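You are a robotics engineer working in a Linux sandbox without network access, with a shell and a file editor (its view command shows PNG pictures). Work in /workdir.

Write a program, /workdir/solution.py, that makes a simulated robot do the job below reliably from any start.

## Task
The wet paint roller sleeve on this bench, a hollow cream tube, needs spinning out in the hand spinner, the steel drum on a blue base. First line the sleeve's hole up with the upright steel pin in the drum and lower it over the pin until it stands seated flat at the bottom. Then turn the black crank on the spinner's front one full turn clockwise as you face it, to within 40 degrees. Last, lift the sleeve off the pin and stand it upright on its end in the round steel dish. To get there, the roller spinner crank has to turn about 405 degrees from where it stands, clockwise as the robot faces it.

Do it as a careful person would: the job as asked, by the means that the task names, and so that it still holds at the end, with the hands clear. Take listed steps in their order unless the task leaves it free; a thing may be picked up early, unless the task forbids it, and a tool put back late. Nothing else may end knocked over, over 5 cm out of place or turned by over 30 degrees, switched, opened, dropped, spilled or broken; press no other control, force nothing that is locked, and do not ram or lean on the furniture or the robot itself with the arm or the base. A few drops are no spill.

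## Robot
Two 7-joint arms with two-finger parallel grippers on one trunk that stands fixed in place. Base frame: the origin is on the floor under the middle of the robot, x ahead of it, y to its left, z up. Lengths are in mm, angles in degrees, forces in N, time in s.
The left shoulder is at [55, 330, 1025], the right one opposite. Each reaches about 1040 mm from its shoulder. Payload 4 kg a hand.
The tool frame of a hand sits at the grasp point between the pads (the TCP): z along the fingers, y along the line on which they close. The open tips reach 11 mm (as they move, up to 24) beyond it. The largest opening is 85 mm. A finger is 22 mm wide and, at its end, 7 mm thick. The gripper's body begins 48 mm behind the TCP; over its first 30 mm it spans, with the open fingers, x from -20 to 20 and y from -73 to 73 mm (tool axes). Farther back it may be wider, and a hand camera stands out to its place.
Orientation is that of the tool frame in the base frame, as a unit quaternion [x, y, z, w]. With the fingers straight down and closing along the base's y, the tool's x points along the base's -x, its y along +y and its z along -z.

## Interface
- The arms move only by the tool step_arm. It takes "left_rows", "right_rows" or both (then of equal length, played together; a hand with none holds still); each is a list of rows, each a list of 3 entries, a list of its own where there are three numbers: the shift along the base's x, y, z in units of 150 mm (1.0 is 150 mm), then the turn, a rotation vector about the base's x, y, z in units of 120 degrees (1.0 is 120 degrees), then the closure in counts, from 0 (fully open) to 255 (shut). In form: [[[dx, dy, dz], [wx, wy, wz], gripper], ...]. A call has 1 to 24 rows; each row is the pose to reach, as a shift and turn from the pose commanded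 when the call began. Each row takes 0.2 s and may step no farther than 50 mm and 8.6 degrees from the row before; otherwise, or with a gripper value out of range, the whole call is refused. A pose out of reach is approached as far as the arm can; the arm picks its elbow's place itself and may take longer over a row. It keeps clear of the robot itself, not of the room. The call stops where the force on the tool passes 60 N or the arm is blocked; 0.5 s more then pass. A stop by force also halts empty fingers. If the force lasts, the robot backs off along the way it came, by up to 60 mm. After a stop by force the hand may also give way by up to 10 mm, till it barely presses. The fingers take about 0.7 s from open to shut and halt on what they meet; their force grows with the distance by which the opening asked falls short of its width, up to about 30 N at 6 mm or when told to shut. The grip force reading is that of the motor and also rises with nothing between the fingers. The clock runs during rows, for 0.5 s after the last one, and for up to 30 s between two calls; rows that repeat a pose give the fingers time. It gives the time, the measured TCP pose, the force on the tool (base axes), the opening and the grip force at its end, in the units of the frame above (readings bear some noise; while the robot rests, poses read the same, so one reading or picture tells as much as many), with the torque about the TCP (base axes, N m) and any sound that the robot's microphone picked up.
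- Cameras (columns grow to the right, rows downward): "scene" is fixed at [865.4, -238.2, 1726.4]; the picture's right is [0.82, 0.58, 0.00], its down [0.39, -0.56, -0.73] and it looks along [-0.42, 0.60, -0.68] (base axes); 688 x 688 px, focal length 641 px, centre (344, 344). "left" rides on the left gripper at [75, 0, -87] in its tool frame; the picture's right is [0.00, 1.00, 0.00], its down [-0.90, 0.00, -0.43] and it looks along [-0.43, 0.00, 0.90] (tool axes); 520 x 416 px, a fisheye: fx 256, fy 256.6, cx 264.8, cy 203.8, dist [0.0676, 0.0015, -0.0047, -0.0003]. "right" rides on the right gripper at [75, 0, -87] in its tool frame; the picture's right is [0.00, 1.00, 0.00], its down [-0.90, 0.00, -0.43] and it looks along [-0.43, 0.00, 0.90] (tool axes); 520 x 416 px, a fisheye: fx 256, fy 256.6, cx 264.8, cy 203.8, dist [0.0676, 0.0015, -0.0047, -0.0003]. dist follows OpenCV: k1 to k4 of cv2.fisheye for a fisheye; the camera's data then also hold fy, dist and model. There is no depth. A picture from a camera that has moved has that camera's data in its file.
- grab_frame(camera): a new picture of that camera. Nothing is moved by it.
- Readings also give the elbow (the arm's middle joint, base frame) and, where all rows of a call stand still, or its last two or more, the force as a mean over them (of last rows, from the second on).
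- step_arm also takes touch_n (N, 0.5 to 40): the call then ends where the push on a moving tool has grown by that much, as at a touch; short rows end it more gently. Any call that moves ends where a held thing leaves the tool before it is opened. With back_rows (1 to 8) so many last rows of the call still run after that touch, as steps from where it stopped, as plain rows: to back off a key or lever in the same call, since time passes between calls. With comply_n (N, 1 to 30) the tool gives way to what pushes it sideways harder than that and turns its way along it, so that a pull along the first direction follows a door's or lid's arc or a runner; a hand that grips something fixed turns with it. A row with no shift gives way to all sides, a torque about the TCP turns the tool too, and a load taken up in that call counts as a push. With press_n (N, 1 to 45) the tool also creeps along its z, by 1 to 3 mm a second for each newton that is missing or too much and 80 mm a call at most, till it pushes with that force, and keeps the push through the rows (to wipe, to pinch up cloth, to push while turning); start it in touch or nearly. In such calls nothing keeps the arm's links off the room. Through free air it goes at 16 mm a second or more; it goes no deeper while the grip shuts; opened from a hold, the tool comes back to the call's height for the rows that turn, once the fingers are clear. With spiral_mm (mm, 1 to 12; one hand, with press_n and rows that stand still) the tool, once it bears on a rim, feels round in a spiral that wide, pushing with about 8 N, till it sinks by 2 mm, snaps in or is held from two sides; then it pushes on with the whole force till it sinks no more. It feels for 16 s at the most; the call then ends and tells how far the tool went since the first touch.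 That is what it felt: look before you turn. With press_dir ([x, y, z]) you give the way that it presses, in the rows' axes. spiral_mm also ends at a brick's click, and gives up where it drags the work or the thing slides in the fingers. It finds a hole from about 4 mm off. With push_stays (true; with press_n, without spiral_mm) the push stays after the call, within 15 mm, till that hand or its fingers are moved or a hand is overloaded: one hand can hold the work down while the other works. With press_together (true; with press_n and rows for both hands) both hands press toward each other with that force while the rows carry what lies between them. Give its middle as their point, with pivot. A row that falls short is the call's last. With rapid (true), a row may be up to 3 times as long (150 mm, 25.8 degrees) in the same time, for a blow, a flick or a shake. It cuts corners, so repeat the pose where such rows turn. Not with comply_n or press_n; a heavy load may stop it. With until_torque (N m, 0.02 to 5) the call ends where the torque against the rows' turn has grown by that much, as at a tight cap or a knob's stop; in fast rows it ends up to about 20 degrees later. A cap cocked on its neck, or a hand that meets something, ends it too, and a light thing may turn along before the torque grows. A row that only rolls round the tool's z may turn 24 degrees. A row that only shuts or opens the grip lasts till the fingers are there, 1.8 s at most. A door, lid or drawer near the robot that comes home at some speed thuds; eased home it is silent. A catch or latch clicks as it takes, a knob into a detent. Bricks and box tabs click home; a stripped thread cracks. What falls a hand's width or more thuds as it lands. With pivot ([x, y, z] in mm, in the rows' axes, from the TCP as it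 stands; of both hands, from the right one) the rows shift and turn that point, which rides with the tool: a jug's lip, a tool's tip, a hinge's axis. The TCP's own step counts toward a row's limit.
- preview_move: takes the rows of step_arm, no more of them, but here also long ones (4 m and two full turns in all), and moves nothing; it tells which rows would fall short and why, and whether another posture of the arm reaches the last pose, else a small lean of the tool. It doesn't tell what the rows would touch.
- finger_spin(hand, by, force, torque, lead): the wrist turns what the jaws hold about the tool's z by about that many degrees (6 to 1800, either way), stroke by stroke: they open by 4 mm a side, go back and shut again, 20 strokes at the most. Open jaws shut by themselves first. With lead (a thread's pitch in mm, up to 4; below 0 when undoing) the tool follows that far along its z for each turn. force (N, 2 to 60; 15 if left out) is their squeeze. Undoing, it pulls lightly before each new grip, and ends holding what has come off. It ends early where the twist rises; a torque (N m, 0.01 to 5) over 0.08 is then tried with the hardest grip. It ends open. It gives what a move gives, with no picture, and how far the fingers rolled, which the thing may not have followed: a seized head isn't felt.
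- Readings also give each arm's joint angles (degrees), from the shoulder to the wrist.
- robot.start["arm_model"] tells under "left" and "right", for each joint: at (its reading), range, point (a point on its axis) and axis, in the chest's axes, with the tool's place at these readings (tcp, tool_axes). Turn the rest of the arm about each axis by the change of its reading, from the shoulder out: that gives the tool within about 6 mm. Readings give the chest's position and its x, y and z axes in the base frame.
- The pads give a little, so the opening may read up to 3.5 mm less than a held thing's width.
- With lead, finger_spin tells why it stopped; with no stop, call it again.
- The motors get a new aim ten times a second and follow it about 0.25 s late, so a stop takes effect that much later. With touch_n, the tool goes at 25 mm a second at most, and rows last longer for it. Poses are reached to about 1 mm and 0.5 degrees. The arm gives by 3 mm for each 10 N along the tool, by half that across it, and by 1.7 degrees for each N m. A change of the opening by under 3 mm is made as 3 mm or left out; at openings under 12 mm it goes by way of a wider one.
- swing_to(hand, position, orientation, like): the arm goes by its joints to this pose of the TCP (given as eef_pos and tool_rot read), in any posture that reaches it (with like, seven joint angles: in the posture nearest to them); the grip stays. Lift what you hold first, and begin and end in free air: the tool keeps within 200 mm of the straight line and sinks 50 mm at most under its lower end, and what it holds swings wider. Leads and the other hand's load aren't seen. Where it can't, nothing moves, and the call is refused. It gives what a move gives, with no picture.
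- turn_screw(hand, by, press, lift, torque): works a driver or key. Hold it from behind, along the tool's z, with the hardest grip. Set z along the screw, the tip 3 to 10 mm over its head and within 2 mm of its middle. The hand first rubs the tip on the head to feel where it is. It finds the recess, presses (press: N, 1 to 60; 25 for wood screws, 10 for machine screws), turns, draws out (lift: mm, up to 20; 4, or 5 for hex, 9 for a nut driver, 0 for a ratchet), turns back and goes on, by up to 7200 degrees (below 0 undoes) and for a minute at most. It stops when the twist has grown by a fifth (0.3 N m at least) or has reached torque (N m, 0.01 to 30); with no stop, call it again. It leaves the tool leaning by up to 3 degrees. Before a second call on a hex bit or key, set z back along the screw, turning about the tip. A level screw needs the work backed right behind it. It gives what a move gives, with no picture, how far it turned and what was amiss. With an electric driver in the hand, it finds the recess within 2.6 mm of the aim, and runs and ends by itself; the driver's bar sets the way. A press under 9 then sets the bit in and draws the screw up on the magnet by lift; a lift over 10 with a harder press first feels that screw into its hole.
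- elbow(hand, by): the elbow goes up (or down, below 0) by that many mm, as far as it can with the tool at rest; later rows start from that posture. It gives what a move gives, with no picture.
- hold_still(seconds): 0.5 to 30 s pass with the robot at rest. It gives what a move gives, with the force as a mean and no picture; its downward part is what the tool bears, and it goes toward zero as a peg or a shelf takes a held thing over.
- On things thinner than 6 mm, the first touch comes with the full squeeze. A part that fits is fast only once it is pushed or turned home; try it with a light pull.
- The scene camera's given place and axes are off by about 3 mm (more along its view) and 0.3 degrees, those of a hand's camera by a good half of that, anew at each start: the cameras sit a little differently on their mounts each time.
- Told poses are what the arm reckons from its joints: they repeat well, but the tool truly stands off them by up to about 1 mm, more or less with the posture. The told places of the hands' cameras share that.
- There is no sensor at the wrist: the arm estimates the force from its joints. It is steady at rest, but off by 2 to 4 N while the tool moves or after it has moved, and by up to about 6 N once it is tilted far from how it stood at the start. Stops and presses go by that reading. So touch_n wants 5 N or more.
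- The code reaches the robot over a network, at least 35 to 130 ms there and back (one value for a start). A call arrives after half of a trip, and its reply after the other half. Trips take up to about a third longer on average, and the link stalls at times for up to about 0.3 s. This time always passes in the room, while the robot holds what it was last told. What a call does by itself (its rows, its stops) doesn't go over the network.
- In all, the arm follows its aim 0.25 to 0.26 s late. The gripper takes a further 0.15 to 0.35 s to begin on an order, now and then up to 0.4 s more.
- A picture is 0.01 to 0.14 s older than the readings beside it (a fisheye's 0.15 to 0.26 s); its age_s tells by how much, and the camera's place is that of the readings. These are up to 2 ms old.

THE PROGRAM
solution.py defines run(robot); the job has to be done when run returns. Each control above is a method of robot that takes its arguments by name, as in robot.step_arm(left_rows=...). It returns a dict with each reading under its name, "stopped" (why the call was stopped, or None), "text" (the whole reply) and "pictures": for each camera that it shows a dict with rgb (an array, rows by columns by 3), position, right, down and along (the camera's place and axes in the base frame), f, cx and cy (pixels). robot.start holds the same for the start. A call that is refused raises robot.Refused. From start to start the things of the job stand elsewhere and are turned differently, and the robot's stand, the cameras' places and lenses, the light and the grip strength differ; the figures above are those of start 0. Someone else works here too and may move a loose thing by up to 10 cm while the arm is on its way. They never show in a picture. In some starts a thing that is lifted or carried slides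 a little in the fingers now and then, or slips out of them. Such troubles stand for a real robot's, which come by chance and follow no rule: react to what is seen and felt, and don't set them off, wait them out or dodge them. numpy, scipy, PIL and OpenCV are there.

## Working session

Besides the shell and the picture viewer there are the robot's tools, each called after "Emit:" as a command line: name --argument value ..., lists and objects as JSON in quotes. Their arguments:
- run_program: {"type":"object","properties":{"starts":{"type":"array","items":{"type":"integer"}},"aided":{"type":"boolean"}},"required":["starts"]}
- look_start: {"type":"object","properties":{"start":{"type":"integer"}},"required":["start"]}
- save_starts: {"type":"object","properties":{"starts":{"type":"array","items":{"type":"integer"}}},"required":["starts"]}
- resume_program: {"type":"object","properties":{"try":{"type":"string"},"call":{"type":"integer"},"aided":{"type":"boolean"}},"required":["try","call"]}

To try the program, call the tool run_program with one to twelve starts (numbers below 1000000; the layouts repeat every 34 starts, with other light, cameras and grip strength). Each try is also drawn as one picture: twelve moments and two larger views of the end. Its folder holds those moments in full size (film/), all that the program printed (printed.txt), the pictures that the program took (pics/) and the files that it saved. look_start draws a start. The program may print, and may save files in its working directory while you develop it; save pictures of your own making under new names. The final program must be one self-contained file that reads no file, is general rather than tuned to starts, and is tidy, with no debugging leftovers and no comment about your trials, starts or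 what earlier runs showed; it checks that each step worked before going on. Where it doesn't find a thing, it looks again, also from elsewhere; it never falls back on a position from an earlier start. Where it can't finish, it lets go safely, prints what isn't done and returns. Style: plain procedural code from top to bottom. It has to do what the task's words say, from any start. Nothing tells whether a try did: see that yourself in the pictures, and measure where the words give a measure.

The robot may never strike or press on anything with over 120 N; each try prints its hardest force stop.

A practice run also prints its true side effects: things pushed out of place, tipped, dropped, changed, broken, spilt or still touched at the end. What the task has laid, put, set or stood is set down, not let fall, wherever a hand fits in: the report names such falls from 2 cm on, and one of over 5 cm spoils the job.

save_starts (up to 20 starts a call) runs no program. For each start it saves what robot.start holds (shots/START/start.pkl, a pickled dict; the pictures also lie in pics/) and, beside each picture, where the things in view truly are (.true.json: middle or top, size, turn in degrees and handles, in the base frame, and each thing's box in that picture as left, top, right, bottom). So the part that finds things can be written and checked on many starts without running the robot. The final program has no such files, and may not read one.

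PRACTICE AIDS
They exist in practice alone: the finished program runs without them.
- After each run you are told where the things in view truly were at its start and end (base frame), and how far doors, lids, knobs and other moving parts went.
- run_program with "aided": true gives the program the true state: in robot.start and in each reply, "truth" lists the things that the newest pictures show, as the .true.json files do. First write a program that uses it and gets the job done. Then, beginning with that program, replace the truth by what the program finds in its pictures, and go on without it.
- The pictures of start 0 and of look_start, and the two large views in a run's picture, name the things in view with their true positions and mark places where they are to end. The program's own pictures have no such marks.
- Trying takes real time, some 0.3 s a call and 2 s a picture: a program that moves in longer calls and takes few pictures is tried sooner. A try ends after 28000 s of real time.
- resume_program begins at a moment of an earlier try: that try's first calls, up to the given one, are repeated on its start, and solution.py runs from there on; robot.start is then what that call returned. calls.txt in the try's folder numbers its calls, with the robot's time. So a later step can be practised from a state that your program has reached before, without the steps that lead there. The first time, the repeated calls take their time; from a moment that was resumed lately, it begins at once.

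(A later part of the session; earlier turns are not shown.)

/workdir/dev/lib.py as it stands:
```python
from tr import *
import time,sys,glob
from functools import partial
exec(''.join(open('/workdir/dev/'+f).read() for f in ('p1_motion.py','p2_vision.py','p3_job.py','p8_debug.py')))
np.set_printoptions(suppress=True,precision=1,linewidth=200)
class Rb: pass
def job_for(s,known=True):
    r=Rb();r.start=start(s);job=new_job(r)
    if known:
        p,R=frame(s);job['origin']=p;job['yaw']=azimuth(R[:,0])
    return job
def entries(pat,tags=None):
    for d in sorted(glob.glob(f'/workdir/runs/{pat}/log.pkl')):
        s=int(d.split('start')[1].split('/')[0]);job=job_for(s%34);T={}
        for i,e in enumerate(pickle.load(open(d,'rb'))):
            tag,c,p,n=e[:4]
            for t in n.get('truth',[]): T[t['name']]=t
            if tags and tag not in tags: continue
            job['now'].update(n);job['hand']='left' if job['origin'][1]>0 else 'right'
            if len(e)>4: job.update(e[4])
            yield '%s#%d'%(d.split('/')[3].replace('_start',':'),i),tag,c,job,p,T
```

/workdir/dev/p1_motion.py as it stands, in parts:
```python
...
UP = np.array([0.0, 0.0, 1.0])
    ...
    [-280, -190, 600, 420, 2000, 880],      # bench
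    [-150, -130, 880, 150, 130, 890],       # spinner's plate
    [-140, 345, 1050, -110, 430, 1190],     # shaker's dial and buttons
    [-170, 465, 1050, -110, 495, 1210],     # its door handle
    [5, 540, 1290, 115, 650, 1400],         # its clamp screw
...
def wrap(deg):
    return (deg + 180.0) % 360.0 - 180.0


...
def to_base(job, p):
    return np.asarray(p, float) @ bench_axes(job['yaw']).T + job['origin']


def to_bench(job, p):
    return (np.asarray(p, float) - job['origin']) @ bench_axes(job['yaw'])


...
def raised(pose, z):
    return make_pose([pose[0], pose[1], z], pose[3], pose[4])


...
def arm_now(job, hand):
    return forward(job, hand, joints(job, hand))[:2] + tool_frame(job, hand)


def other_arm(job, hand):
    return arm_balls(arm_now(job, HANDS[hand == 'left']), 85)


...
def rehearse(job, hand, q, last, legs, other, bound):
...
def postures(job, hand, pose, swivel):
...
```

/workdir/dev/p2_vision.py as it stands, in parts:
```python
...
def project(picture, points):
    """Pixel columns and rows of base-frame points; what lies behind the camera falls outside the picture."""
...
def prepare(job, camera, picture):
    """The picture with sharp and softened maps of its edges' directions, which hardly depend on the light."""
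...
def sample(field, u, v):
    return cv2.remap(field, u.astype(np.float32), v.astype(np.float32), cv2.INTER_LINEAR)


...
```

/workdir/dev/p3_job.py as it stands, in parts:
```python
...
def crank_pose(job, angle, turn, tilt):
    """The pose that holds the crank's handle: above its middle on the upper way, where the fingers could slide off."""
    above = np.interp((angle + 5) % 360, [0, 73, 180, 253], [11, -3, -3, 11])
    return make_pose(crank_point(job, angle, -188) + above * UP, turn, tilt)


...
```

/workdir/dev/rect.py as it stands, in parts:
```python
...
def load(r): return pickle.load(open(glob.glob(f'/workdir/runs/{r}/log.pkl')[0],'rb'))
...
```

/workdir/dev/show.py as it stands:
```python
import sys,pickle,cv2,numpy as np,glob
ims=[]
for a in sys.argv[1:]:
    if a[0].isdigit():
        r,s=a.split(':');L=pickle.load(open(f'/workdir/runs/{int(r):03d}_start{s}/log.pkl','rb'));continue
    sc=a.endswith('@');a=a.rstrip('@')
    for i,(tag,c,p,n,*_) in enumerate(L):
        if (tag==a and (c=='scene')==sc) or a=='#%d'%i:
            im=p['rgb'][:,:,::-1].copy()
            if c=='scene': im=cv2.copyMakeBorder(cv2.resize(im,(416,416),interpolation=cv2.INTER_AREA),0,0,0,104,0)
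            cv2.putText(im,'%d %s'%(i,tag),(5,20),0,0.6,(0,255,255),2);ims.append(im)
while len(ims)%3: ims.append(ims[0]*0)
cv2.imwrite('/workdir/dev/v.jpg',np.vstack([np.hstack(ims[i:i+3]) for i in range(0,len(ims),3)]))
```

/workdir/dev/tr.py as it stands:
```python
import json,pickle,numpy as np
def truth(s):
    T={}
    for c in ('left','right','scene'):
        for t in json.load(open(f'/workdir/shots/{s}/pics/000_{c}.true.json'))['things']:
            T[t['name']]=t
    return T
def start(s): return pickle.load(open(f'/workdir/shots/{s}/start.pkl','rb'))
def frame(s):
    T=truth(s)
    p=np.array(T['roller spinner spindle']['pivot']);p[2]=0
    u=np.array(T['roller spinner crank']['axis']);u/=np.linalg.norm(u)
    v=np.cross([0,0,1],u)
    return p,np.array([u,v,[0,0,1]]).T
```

```bash
cd /workdir/dev && python3 - <<'E'
s=open('p1_motion.py').read()
s=s.replace("""    [-150, -130, 880, 150, 130, 890],       # spinner's plate
""","""    [-150, -130, 880, 150, 130, 890],       # spinner's plate
    [-145, -18, 957, -110, 18, 993],        # crank's hub
""")
open('p1_motion.py','w').write(s)
E
cat > t_crank.py <<'E'
from lib import *
from multiprocessing import Pool
def one(s):
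    job=job_for(s);hand=job['hand']='left' if job['origin'][1]>0 else 'right'
    job['sleeve']=np.array([job['origin']+1182*UP,job['origin']+1002*UP])
    other=other_arm(job,hand)*0+[0,0,5000,1]
    out=[]
    for turn,tilt in ((0, 41), (0, 30), (0, 20), (0, 12), (180, -6),(180,-10), (180, -15),(180,-22)):
        legs=[(raised(crank_pose(job, -45, job['yaw'] + turn, tilt), 1108), 75, ())]+ [(crank_pose(job, -45 + a, job['yaw'] + turn, tilt), 22, ('crank',)) for a in range(0, 361, 30)]
        best=(99,0,0)
        for sw in (0,-20,20,-40,40,-60,60):
            for q,arm in postures(job,hand,legs[0][0],sw):
                c,l=rehearse(job,hand,q,legs[0][0],legs,other,best[0])
                if c<best[0]: best=(c,l,sw)
        out.append('%4.0f/%3.0f/%3d'%best)
    return '%2d %s '%(s,to_bench(job,arm_now(job,hand)[0][1])[:2].round())+' | '.join(out)
with Pool() as p: print('\n'.join(p.map(one,range(34))))
E
nproc; time python3 t_crank.py
```

```text
2
 0 [-406.  455.]    8/ 13/-40 |    9/ 11/-20 |   10/ 10/  0 |   19/  9/-20 |   39/  4/ 60 |   11/  9/  0 |   10/ 10/  0 |    9/ 10/  0
 1 [-400. -136.]   99/  0/  0 |   99/  0/  0 |   16/ 10/-40 |   21/ 10/-20 |   37/  4/ 60 |   13/  9/  0 |   14/ 10/-20 |   25/ 11/-40
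 2 [-348.  195.]   99/  0/  0 |   18/ 10/ 20 |   13/ 10/ 20 |   21/ 10/ 60 |   38/  4/ 60 |   12/  9/ 60 |   12/ 10/ 60 |   14/ 11/ 20
 3 [-400. -136.]   99/  0/  0 |   99/  0/  0 |   16/ 10/-40 |   21/ 10/-20 |   37/  4/ 60 |   13/  9/  0 |   14/ 10/-20 |   25/ 11/-40
 4 [-613.  -22.]   14/ 13/-20 |    9/ 11/ 60 |    9/ 11/  0 |   19/ 10/  0 |   35/  4/-60 |   10/  9/-60 |    9/ 10/ 60 |    9/ 11/ 60
 5 [-451.   63.]   99/  0/  0 |   99/  0/  0 |   15/ 11/-40 |   21/ 10/-20 |   37/  4/-60 |   12/  9/-20 |   12/ 10/-20 |   17/ 11/-40
 6 [-453.   63.]   99/  0/  0 |   99/  0/  0 |   15/ 11/-40 |   20/ 10/-20 |   37/  4/-60 |   12/  9/-20 |   12/ 10/-20 |   17/ 11/-40
 7 [-403.   63.]   99/  0/  0 |   99/  0/  0 |   99/  0/  0 |   25/ 10/-40 |   40/  4/-20 |   15/  9/-40 |   19/ 10/-40 |   99/  0/  0
 8 [-449.  406.]    8/ 12/-40 |    9/ 11/-20 |   10/ 10/  0 |   19/  9/-20 |   39/  4/  0 |   11/  9/  0 |   10/ 10/  0 |    9/ 10/  0
 9 [-613.  -70.]   12/ 13/-40 |    8/ 12/ 60 |    9/ 11/  0 |   19/ 10/  0 |   36/  4/ 60 |   11/  9/ 60 |    9/ 10/ 60 |    9/ 11/ 60
10 [-400.   64.]   99/  0/  0 |   99/  0/  0 |   99/  0/  0 |   25/ 10/-40 |   40/  4/-20 |   15/  9/-40 |   19/ 10/-40 |   99/  0/  0
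11 [-613.  -68.]   12/ 13/-40 |    8/ 12/ 60 |    9/ 11/  0 |   19/ 10/  0 |   36/  4/ 60 |   11/  9/ 60 |    9/ 10/ 60 |    9/ 11/ 60
12 [-398.  447.]    8/ 13/-40 |    9/ 11/-20 |   10/ 10/  0 |   19/  9/-20 |   39/  4/ 60 |   11/  9/  0 |   10/ 10/  0 |    9/ 10/  0
13 [-501. -136.]   99/  0/  0 |   15/ 11/  0 |   10/ 10/-60 |   19/ 10/  0 |   36/  4/ 60 |   11/  9/ 60 |   10/ 10/-60 |   10/ 11/  0
14 [-400.  115.]   99/  0/  0 |   99/  0/  0 |   18/ 10/-20 |   23/  9/-20 |   34/  4/-20 |   13/  9/-20 |   15/  9/-20 |   99/  0/  0
15 [-397.  155.]   99/  0/  0 |   99/  0/  0 |   15/ 10/ 60 |   21/ 10/ 60 |   37/  4/-40 |   12/  9/ 60 |   12/ 10/ 60 |   17/ 11/ 60
16 [-394.  353.]    8/ 13/-40 |    9/ 10/ 40 |    9/ 10/-20 |   19/ 10/  0 |   36/  4/  0 |   11/  9/ 40 |   10/ 10/  0 |    9/ 10/-20
17 [-406.  454.]    8/ 13/-40 |    9/ 11/-20 |   10/ 10/  0 |   19/  9/-20 |   39/  4/ 60 |   11/  9/  0 |   10/ 10/  0 |    9/ 10/  0
18 [-613.  -70.]   12/ 13/-40 |    8/ 12/ 60 |    9/ 11/  0 |   19/ 10/  0 |   36/  4/ 60 |   11/  9/ 60 |    9/ 10/ 60 |    9/ 11/ 60
19 [-399.   64.]   99/  0/  0 |   99/  0/  0 |   99/  0/  0 |   25/ 10/-40 |   40/  4/-20 |   15/  9/-40 |   19/ 10/-40 |   99/  0/  0
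20 [-623.  -71.]   12/ 13/-40 |    8/ 12/ 60 |    9/ 11/  0 |   19/ 10/  0 |   36/  4/ 60 |   11/  9/ 60 |    9/ 10/ 60 |    9/ 11/ 60
21 [-399.  347.]    8/ 13/-40 |    9/ 11/-40 |   10/  9/ 20 |   19/  9/  0 |   36/  4/  0 |   11/  8/ 20 |   10/  9/ 20 |    9/ 10/-20
22 [-399.   15.]   99/  0/  0 |   99/  0/  0 |   99/  0/  0 |   26/ 10/-60 |   39/  4/-60 |   15/  9/-60 |   99/  0/  0 |   99/  0/  0
23 [-398.  123.]   99/  0/  0 |   99/  0/  0 |   18/ 10/-20 |   23/  9/-20 |   34/  4/-20 |   13/  9/-20 |   15/  9/-20 |   99/  0/  0
24 [-623.  -70.]   12/ 13/-40 |    8/ 12/ 60 |    9/ 11/  0 |   19/ 10/  0 |   36/  4/ 60 |   11/  9/ 60 |    9/ 10/ 60 |    9/ 11/ 60
25 [-613.  -70.]   12/ 13/-40 |    8/ 12/ 60 |    9/ 11/  0 |   19/ 10/  0 |   36/  4/ 60 |   11/  9/ 60 |    9/ 10/ 60 |    9/ 11/ 60
26 [-447.  301.]    8/ 12/-40 |    9/ 11/ 20 |   10/  9/ 20 |   19/ 10/  0 |   35/  4/  0 |   10/  9/  0 |   10/  9/ 20 |    9/ 11/ 20
27 [-397.  205.]   99/  0/  0 |   16/ 11/ 20 |   11/ 10/ 60 |   20/ 10/ 60 |   38/  4/  0 |   11/  9/ 60 |   10/ 10/ 60 |   12/ 11/ 60
28 [-623.  -71.]   12/ 13/-40 |    8/ 12/ 60 |    9/ 11/  0 |   19/ 10/  0 |   36/  4/ 60 |   11/  9/ 60 |    9/ 10/ 60 |    9/ 11/ 60
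29 [-399.  115.]   99/  0/  0 |   99/  0/  0 |   18/ 10/-20 |   23/  9/-20 |   34/  4/-20 |   13/  9/-20 |   15/  9/-20 |   99/  0/  0
30 [-400.   64.]   99/  0/  0 |   99/  0/  0 |   99/  0/  0 |   25/ 10/-40 |   40/  4/-20 |   15/  9/-40 |   19/ 10/-40 |   99/  0/  0
31 [-498.  347.]    8/ 12/-40 |    9/ 11/  0 |    9/ 10/ 20 |   19/  9/-20 |   35/  4/  0 |   10/  9/  0 |   10/ 10/ 20 |    9/ 10/ 20
32 [-401.   63.]   99/  0/  0 |   99/  0/  0 |   99/  0/  0 |   25/ 10/-40 |   40/  4/-20 |   15/  9/-40 |   19/ 10/-40 |   99/  0/  0
33 [-623.  -71.]   12/ 13/-40 |    8/ 12/ 60 |    9/ 11/  0 |   19/ 10/  0 |   36/  4/ 60 |   11/  9/ 60 |    9/ 10/ 60 |    9/ 11/ 60
real	0m21.760s
user	0m38.525s
sys	0m0.172s
```

Emit:
save_starts --starts '[44]'

```text
shots/44: start.pkl, pics/000_scene.true.json, pics/000_right.true.json, pics/000_left.true.json
```

```bash
cd /workdir/dev && cat tr.py; python3 - <<'E'
from lib import *
import json
for s in (10,44):
    job=job_for(s);print(s,job['origin'],job['yaw'])
    T={}
    for c in ('scene','left','right'):
        d=json.load(open(f'/workdir/shots/{s}/pics/000_{c}.true.json'))
        for t in (d if isinstance(d,list) else d['things']): T[t['name']]=t
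    for n,t in T.items():
        if 'centre' in t: print('  ',n,to_bench(job,t['centre']),t.get('size'),t.get('turn'))
for s in range(34):
    job=job_for(s)
    T={}
    for c in ('scene','left','right'):
        d=json.load(open(f'/workdir/shots/{s}/pics/000_{c}.true.json'))
        for t in (d if isinstance(d,list) else d['things']): T[t['name']]=t
    print(s,*[(n[:9],to_bench(job,t['centre'])[:2].round(), round(wrap(t.get('turn',0)-job['yaw']))) for n,t in sorted(T.items()) if 'centre' in t and any(k in n for k in ('scrub','sleeve','dish'))])
E
```

```text
import json,pickle,numpy as np
def truth(s):
    T={}
    for c in ('left','right','scene'):
        for t in json.load(open(f'/workdir/shots/{s}/pics/000_{c}.true.json'))['things']:
            T[t['name']]=t
    return T
def start(s): return pickle.load(open(f'/workdir/shots/{s}/start.pkl','rb'))
def frame(s):
    T=truth(s)
    p=np.array(T['roller spinner spindle']['pivot']);p[2]=0
    u=np.array(T['roller spinner crank']['axis']);u/=np.linalg.norm(u)
    v=np.cross([0,0,1],u)
    return p,np.array([u,v,[0,0,1]]).T
10 [ 296. -663.    0.] -45.0
   wet roller sleeve [139.3 222.7 970. ] [58.0, 58.0, 180.0] None
   roller spinner crank [-152.7  -24.   999. ] None None
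   steel parts dish [-147.8  219.9  901. ] [150.0, 146.0, 42.0] None
   roller spinner spindle [   0.    0. 1039.] None None
   paint shaker door [-117.4  591.1 1131. ] None None
   paint shaker timer dial [-125.2  385.4 1160. ] None None
   barn red paint can [-210.   480.1  941. ] [106.0, 106.0, 123.0] None
   paint shaker start button [-115.3  409.4 1070. ] None None
   sky blue paint can [-210.7  609.5  941. ] [106.0, 106.0, 123.0] None
   paint shaker stop button [-115.3  359.9 1070. ] None None
44 [ 296. -663.    0.] -45.0
   wet roller sleeve [139.3 222.7 970. ] [58.0, 58.0, 180.0] None
   roller spinner crank [-152.7  -24.   999. ] None None
   steel parts dish [-147.8  219.9  901. ] [150.0, 146.0, 42.0] None
   paint shaker timer dial [-125.2  385.4 1160. ] None None
   paint shaker stop button [-115.3  359.9 1070. ] None None
   paint shaker start button [-115.3  409.4 1070. ] None None
   paint shaker door [-117.4  591.1 1131. ] None None
   roller spinner spindle [   0.    0. 1039.] None None
   barn red paint can [-210.   480.1  941. ] [106.0, 106.0, 123.0] None
   sky blue paint can [-210.7  609.5  941. ] [106.0, 106.0, 123.0] None
   paint shaker handle [  60.1  556.5 1341. ] None None
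   paint shaker clamp plate [  60.1  594.7 1177. ] None None
0 ('steel par', array([-101.,  243.]), -45) ('wet rolle', array([274., 165.]), -45)
1 ('steel par', array([-187.,  331.]), 45) ('wet rolle', array([ 45., 261.]), 45)
2 ('steel par', array([-133.,  194.]), -90) ('wet rolle', array([ 74., 253.]), -90)
3 ('steel par', array([-190.,  242.]), 45) ('wet rolle', array([ 86., 252.]), 45)
4 ('steel par', array([-175.,  200.]), 0) ('wet rolle', array([157., 189.]), 0)
5 ('steel par', array([-212.,  184.]), 45) ('wet rolle', array([-45., 221.]), 45)
6 ('steel par', array([-189.,  250.]), 45) ('wet rolle', array([189., 131.]), 45)
7 ('steel par', array([-177.,  274.]), 45) ('wet rolle', array([271.,  91.]), 45)
8 ('steel par', array([-180.,  280.]), -45) ('wet rolle', array([-21., 262.]), -45)
9 ('steel par', array([-219.,  184.]), 0) ('wet rolle', array([-92., 258.]), 0)
10 ('steel par', array([-148.,  220.]), 45) ('wet rolle', array([139., 223.]), 45)
11 ('steel par', array([-191.,  239.]), 0) ('wet rolle', array([117., 261.]), 0)
12 ('steel par', array([-167.,  229.]), -45) ('wet rolle', array([115., 159.]), -45)
13 ('steel par', array([-182.,  264.]), 45) ('wet rolle', array([ 46., 289.]), 45)
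14 ('steel par', array([-94., 218.]), 45) ('wet rolle', array([109., 272.]), 45)
15 ('steel par', array([-140.,  203.]), -90) ('wet rolle', array([ 94., 160.]), -90)
16 ('steel par', array([-176.,  214.]), -90) ('wet rolle', array([145., 287.]), -90)
17 ('steel par', array([-148.,  240.]), -45) ('wet rolle', array([156., 269.]), -45)
18 ('steel par', array([-151.,  255.]), 0) ('wet rolle', array([ 59., 291.]), 0)
19 ('steel par', array([-164.,  246.]), 45) ('wet rolle', array([ 48., 252.]), 45)
20 ('steel par', array([-177.,  203.]), 0) ('wet rolle', array([215., 181.]), 0)
21 ('steel par', array([-11., 236.]), -45) ('wet rolle', array([194.,  13.]), -45)
22 ('steel par', array([-111.,  220.]), 45) ('wet rolle', array([185., 113.]), 45)
23 ('steel par', array([-195.,  276.]), 45) ('wet rolle', array([116., 246.]), 45)
24 ('steel par', array([-209.,  278.]), 0) ('wet rolle', array([-74., 276.]), 0)
25 ('steel par', array([-163.,  225.]), 0) ('wet rolle', array([ 78., 216.]), 0)
26 ('steel par', array([-151.,  215.]), -45) ('wet rolle', array([109., 264.]), -45)
27 ('steel par', array([-158.,  234.]), -90) ('wet rolle', array([100., 235.]), -90)
28 ('steel par', array([-176.,  241.]), 0) ('wet rolle', array([-24., 253.]), 0)
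29 ('steel par', array([-28., 202.]), 45) ('wet rolle', array([131., 166.]), 45)
30 ('steel par', array([-132.,  207.]), 45) ('wet rolle', array([216., 127.]), 45)
31 ('steel par', array([-224.,  235.]), -45) ('wet rolle', array([195.,  62.]), -45)
32 ('steel par', array([-140.,  221.]), 45) ('wet rolle', array([235., 147.]), 45)
33 ('steel par', array([-162.,  253.]), 0) ('wet rolle', array([ -4., 162.]), 0)
```

```bash
cd /workdir && for s in 7 11 17; do echo == $s; grep -B5 -A4 LOST runs/011_start$s/out.txt; done; grep -l LOST runs/*/out.txt runs/*/printed.txt; cat runs/011_start7/calls.txt | head -60
```

```text
== 7
35 top [270.2 92.7 1059.8] 0.58 | true [-0.4 -0.7 -0.2]
40 held [1.3 -0.9 -1.2] 0.65 [0.8 0.3 1.8 0.8] 0.78 w 45.5 6.9
40 carry ((2.2 23 6) -60.0)
44 stop row 14 (right hand): the held thing left the tool w 43.2 0.00
45 held [2.0 -5.9 -6.7] 0.14 [-40.3 2.4 -38.0 0.7] 0.32 w 43.2 0.10
45 LOST | true [290.0 49.8 907.0] 90
48 sleeve [-151.6 325.0 1072.8] (0.08 0.23) | true [290.0 49.8 907.0] 90
48 swing ((0.90 75 75 1) 15.0 41.0)
54 sleeve [288.9 388.0 1065.8] (0.03 0.40) | true [290.0 49.8 907.0] 90
54 swing ((0.60 117 73 1) 15.0 41.0)
== 11
19 swing ((3.4 25 30 1) 60.0 48.0)
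26 top [117.3 261.1 1060.0] 0.60 | true [-0.1 0.8 0.0]
31 top [118.0 260.7 1060.6] 0.58 | true [0.6 0.4 0.6]
35 stop row 4 (right hand): the held thing left the tool; w 43.2 0.20
36 held [-7.1 -0.8 -40.6] 0.23 [49.6 4.7 -44.2 0.8] 0.17 w 43.2 0.00
36 LOST | true [117.4 260.3 970.0] 0
39 sleeve [117.8 260.1 1060.0] (0.09 0.69) | true [117.4 260.3 970.0] 0
39 swing ((6.3 25 32 1) 60.0 48.0)
43 top [118.0 260.3 1060.3] 0.62 | true [0.6 -0.0 0.3]
48 top [117.9 260.1 1060.1] 0.56 | true [0.5 -0.2 0.1]
52 stop row 4 (right hand): the held thing left the tool; w 43.2 0.10
54 held [-5.3 -1.4 -40.5] 0.18 [-50.0 5.3 23.8 0.8] 0.22 w 43.2 0.10
54 LOST | true [119.4 258.3 970.0] 1
56 sleeve [120.4 259.8 1060.5] (0.10 0.67) | true [120.4 259.3 970.0] 0
56 swing ((6.1 26 32 1) 60.0 48.0)
60 top [120.5 259.8 1060.4] 0.62 | true [0.1 0.6 0.4]
65 top [120.6 260.1 1060.4] 0.57 | true [0.1 0.8 0.4]
== 17
36 top [157.4 269.5 1060.3] 0.58 | true [-0.1 0.1 0.3]
42 held [0.1 0.0 -0.9] 0.62 [-0.5 0.9 -2.0 0.8] 0.74 w 45.6 7.7
42 carry ((1.2 28 66) -30.0)
45 stop row 7 (left hand): the held thing left the tool;  w 43.7 0.00
46 held [-2.4 0.4 -5.3] 0.14 [12.8 -13.2 -1.2 0.7] 0.19 w 43.7 0.00
46 LOST | true [157.4 259.5 970.0] 0
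49 sleeve [157.1 259.9 1056.2] (0.05 0.65) | true [157.4 259.5 970.0] 0
49 swing ((3.6 32 32 1) 60.0 41.0)
54 top [157.2 259.1 1059.4] 0.62 | true [0.0 -0.4 -0.6]
59 top [157.6 259.4 1060.4] 0.58 | true [0.2 0.1 0.4]
runs/011_start11/out.txt
runs/011_start17/out.txt
runs/011_start7/out.txt
1 3.7 s step_arm
2 5.1 s step_arm
3 10.4 s swing_to
4 11.4 s step_arm
5 12.5 s hold_still
6 12.6 s grab_frame
7 15.5 s step_arm
8 16.6 s hold_still
9 16.7 s grab_frame
10 17.9 s hold_still
11 18.0 s grab_frame
12 25.9 s swing_to
13 28.7 s swing_to
14 29.8 s hold_still
15 29.9 s grab_frame
16 31.0 s step_arm
17 34.0 s step_arm
18 35.1 s hold_still
19 35.2 s grab_frame
20 36.2 s step_arm
21 37.6 s step_arm
22 39.0 s step_arm
23 40.1 s hold_still
24 40.2 s grab_frame
25 44.2 s step_arm
26 45.3 s hold_still
27 45.6 s grab_frame
28 47.4 s step_arm
29 48.5 s hold_still
30 48.6 s grab_frame
31 48.7 s grab_frame
32 52.9 s swing_to
33 54.0 s hold_still
34 54.1 s grab_frame
35 54.3 s grab_frame
36 57.3 s swing_to
37 58.4 s hold_still
38 58.5 s grab_frame
39 58.6 s grab_frame
40 62.7 s swing_to
41 63.8 s hold_still
42 63.9 s grab_frame
43 64.0 s grab_frame
44 68.7 s swing_to
45 69.8 s hold_still
46 69.9 s grab_frame
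47 70.0 s grab_frame
```

```bash
cd /workdir/dev && python3 show.py 11:7 '#6' '#7' '#8' '#9' '#10' '#11' '#13' '#14' '#15'
```

```text
(no output)
```

View /workdir/dev/v.jpg

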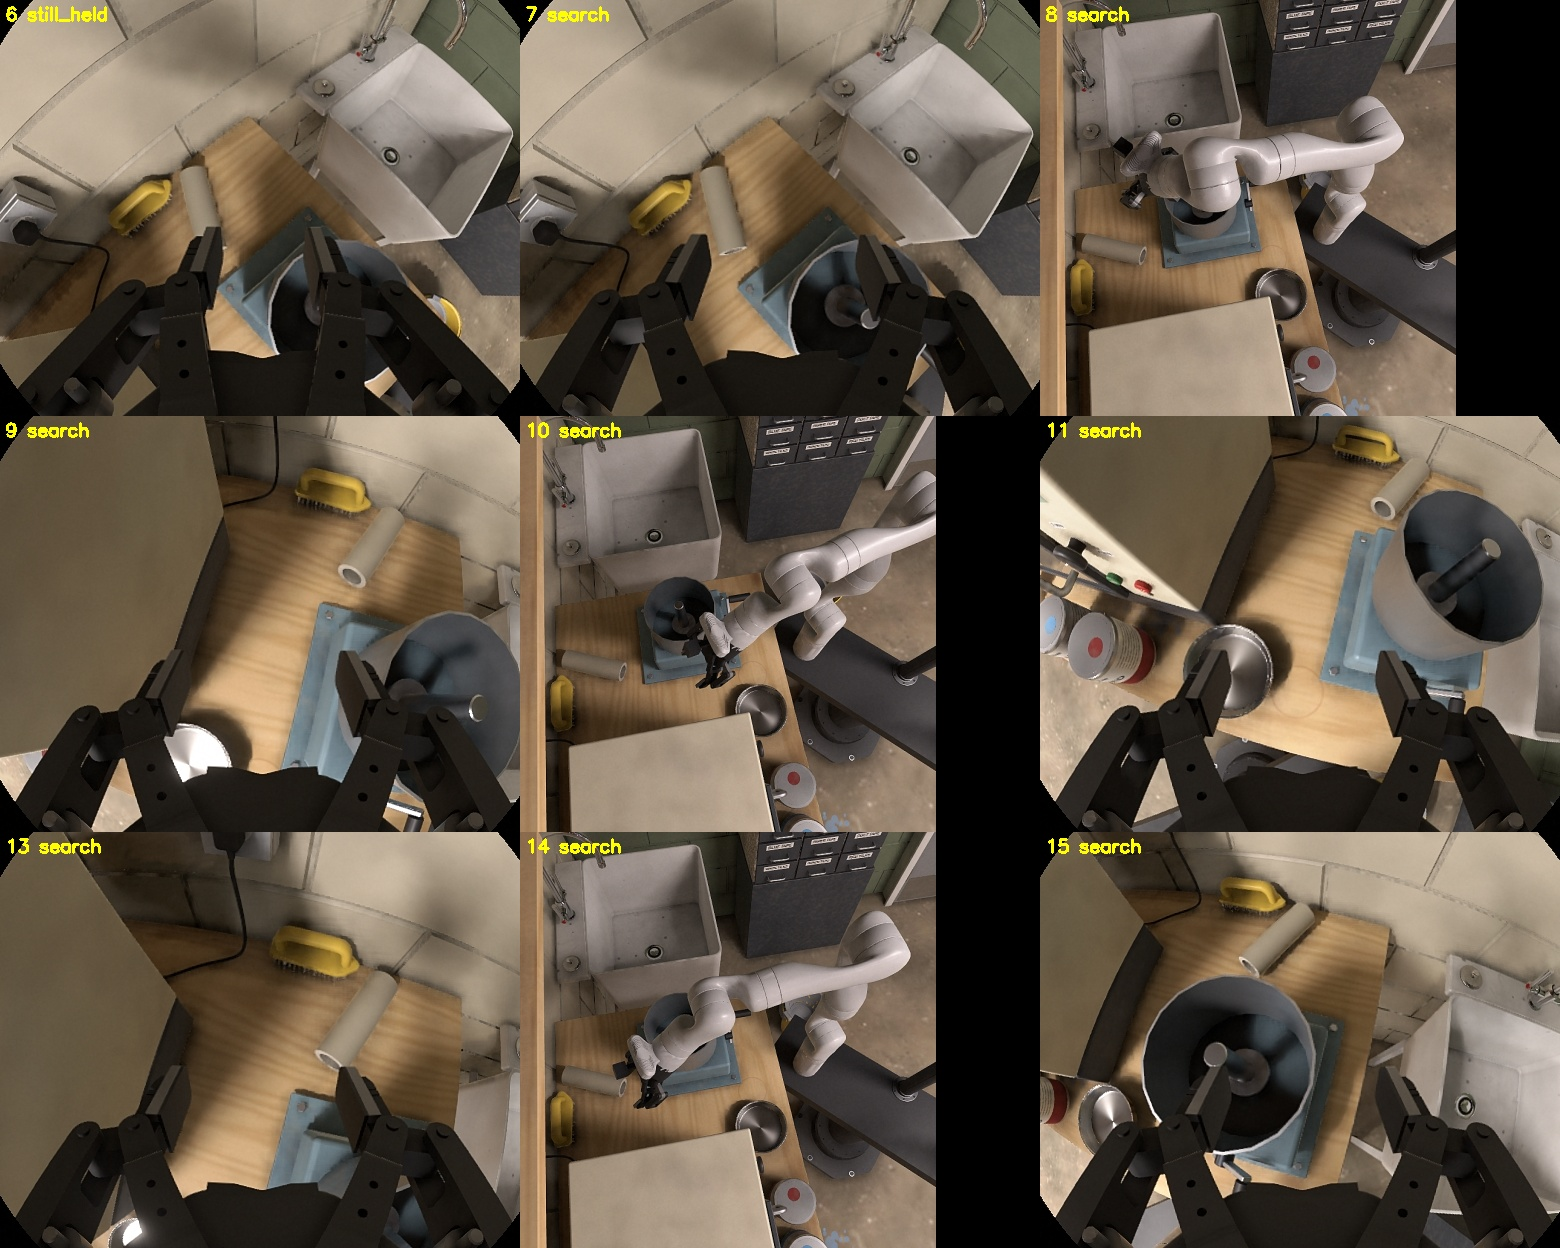

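```bash
cd /workdir && grep -H " held \[" runs/01[01]*/out.txt | awk -F'[][]' '{split($2,a," "); if (a[3]<-4||a[3]>4) print}' ; grep -il "left the tool" runs/*/printed.txt | head -30; ls runs
```

```text
runs/010_start3/out.txt:44 held [0.5 -0.2 -44.8 0.8] 0.46 [6.0 1.3] 0.52 w 45.3 4.8
runs/010_start3/out.txt:113 held [-0.5 -0.4 -40.8 0.7] 0.44 [-3.6 -2.4] 0.60 w 45.3 7.0
runs/010_start3/out.txt:115 held [1.9 -0.2 -12.6 0.8] 0.46 [-1.4 0.6] 0.58 w 45.3 7.5
runs/010_start3/out.txt:117 held [-1.2 0.1 4.6 0.8] 0.47 [-0.3 0.0] 0.52 w 45.3 7.4
runs/010_start3/out.txt:127 held [-0.7 -0.1 8.2 0.7] 0.48 [9.2 -4.4] 0.34 w 40.3 17.1
runs/010_start3/out.txt:134 held [3.0 0.0 -13.5 0.7] 0.50 [13.6 2.2] 0.46 w 40.3 17.5
runs/010_start3/out.txt:137 held [-1.1 0.2 4.9 0.7] 0.50 [-10.1 -9.9] 0.36 w 40.3 16.6
runs/010_start3/out.txt:144 held [0.9 -0.3 -6.6 0.7] 0.51 [1.6 -0.4] 0.42 w 40.3 16.8
runs/010_start3/out.txt:147 held [-1.4 0.3 8.0 0.7] 0.49 [-11.4 -9.0] 0.37 w 40.3 17.2
runs/010_start3/out.txt:154 held [1.7 -0.8 -8.7 0.7] 0.51 [1.6 -0.8] 0.43 w 40.3 16.8
runs/011_start11/out.txt:36 held [-7.1 -0.8 -40.6] 0.23 [49.6 4.7 -44.2 0.8] 0.17 w 43.2 0.00
runs/011_start11/out.txt:54 held [-5.3 -1.4 -40.5] 0.18 [-50.0 5.3 23.8 0.8] 0.22 w 43.2 0.10
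runs/011_start12/out.txt:113 held [-4.0 0.0 -11.8] 0.57 [7.8 -1.2 -7.4 0.7] 0.76 w 38.2 15.5
runs/011_start15/out.txt:107 held [0.3 0.8 -4.8] 0.60 [-1.2 0.9 -5.0 0.8] 0.75 w 45.1 6.9
runs/011_start16/out.txt:118 held [-0.2 0.9 -6.3] 0.56 [4.7 0.9 -8.0 0.8] 0.75 w 39.2 12.2
runs/011_start17/out.txt:46 held [-2.4 0.4 -5.3] 0.14 [12.8 -13.2 -1.2 0.7] 0.19 w 43.7 0.00
runs/011_start3/out.txt:110 held [0.4 -0.3 -7.7] 0.50 [0.5 1.6 -6.4 0.8] 0.74 w 45.3 6.1
runs/011_start5/out.txt:105 held [0.6 1.3 -4.6] 0.57 [-0.1 2.4 0.6 0.8] 0.73 w 44.9 8.0
runs/011_start7/out.txt:45 held [2.0 -5.9 -6.7] 0.14 [-40.3 2.4 -38.0 0.7] 0.32 w 43.2 0.10
003_start18
004_start18
005_start25
006_start1
006_start27
006_start7
006_start8
007_start1
007_start27
008_start25
009_start0
009_start1
009_start14
009_start18
009_start21
009_start27
009_start7
009_start8
010_start2
010_start3
010_start4
011_start10
011_start11
011_start12
011_start13
011_start15
011_start16
011_start17
011_start3
011_start5
011_start6
011_start7
011_start9
012_start10
```

```bash
cd /workdir/dev && python3 - <<'E'
from lib import *
names=set()
for s in range(34):
    T=truth(s);job=job_for(s)
    names|=set(T)
    print(s,[(n,to_bench(job,t['centre']).round(),t.get('size'),round(wrap(t.get('turn',0)-job['yaw']))) for n,t in T.items() if 'brush' in n])
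print(names)
print(truth(10)['wet roller sleeve'])
E
grep -h -i brush /workdir/runs/*/printed.txt | head
```

```text
0 []
1 []
2 []
3 []
4 []
5 []
6 []
7 []
8 []
9 []
10 []
11 []
12 []
13 []
14 []
15 []
16 []
17 []
18 []
19 []
20 []
21 []
22 []
23 []
24 []
25 []
26 []
27 []
28 []
29 []
30 []
31 []
32 []
33 []
{'paint shaker timer dial', 'steel parts dish', 'white base cup', 'paint shaker start button', 'wet roller sleeve', 'roller spinner spindle', 'paint shaker cradle', 'barn red paint can', 'sky blue paint can', 'roller spinner spindle floor', 'measuring cup', 'paint shaker clamp plate', 'roller spinner crank', 'paint shaker stop button', 'paint shaker handle', 'paint shaker door'}
{'name': 'wet roller sleeve', 'centre': [552.0, -604.0, 970.0], 'size': [58.0, 58.0, 180.0], 'yaw': -119.0, 'tilt': 0, 'foot_top_z': [880.0, 1060.0], 'box': [529, 369, 603, 473]}
```

```bash
cd /workdir/dev && cat > t_top.py <<'E'
from lib import *
ims=[]
for s in range(34):
    job=job_for(s);p=prepare(job,'scene',job['now']['pictures']['scene'])
    U,V=np.meshgrid(np.arange(420,-290,-3.),np.arange(420,-200,-3.),indexing='ij')
    P=to_base(job,np.dstack([U,V,U*0+915]))
    u,v=project(p,P)
    im=sample(p['rgb'],u,v)[:,:,::-1].copy()
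    cv2.putText(im,str(s),(5,20),0,0.6,(0,0,255),2);ims.append(im)
while len(ims)%9: ims.append(ims[0]*0)
cv2.imwrite('v.jpg',np.vstack([np.hstack(ims[i:i+9]) for i in range(0,len(ims),9)]))
for s in range(34):
    T=truth(s);job=job_for(s)
    for n in ('white base cup','measuring cup','roller spinner spindle floor'):
        if n in T: print(s,n,to_bench(job,T[n].get('centre',T[n].get('top'))),T[n].get('size'))
E
python3 t_top.py | head -20
```

```text
0 roller spinner spindle floor [   0.    0. 1002.] [70.0, 70.0]
1 roller spinner spindle floor [   0.    0. 1002.] [70.0, 70.0]
3 roller spinner spindle floor [   0.    0. 1002.] [70.0, 70.0]
4 white base cup [-180.  880.  925.] [80.0, 76.0, 90.0]
4 measuring cup [-200. 1000.  920.] [70.0, 67.0, 80.0]
4 roller spinner spindle floor [   0.    0. 1002.] [70.0, 70.0]
5 roller spinner spindle floor [   0.    0. 1002.] [70.0, 70.0]
6 roller spinner spindle floor [   0.    0. 1002.] [70.0, 70.0]
7 roller spinner spindle floor [   0.    0. 1002.] [70.0, 70.0]
8 roller spinner spindle floor [   0.    0. 1002.] [70.0, 70.0]
9 roller spinner spindle floor [   0.    0. 1002.] [70.0, 70.0]
10 roller spinner spindle floor [   0.    0. 1002.] [70.0, 70.0]
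11 white base cup [-180.  880.  925.] [80.0, 76.0, 90.0]
11 measuring cup [-200. 1000.  920.] [70.0, 67.0, 80.0]
11 roller spinner spindle floor [   0.    0. 1002.] [70.0, 70.0]
12 roller spinner spindle floor [   0.    0. 1002.] [70.0, 70.0]
13 roller spinner spindle floor [   0.    0. 1002.] [70.0, 70.0]
14 roller spinner spindle floor [   0.    0. 1002.] [70.0, 70.0]
15 roller spinner spindle floor [   0.    0. 1002.] [70.0, 70.0]
16 roller spinner spindle floor [   0.    0. 1002.] [70.0, 70.0]
```

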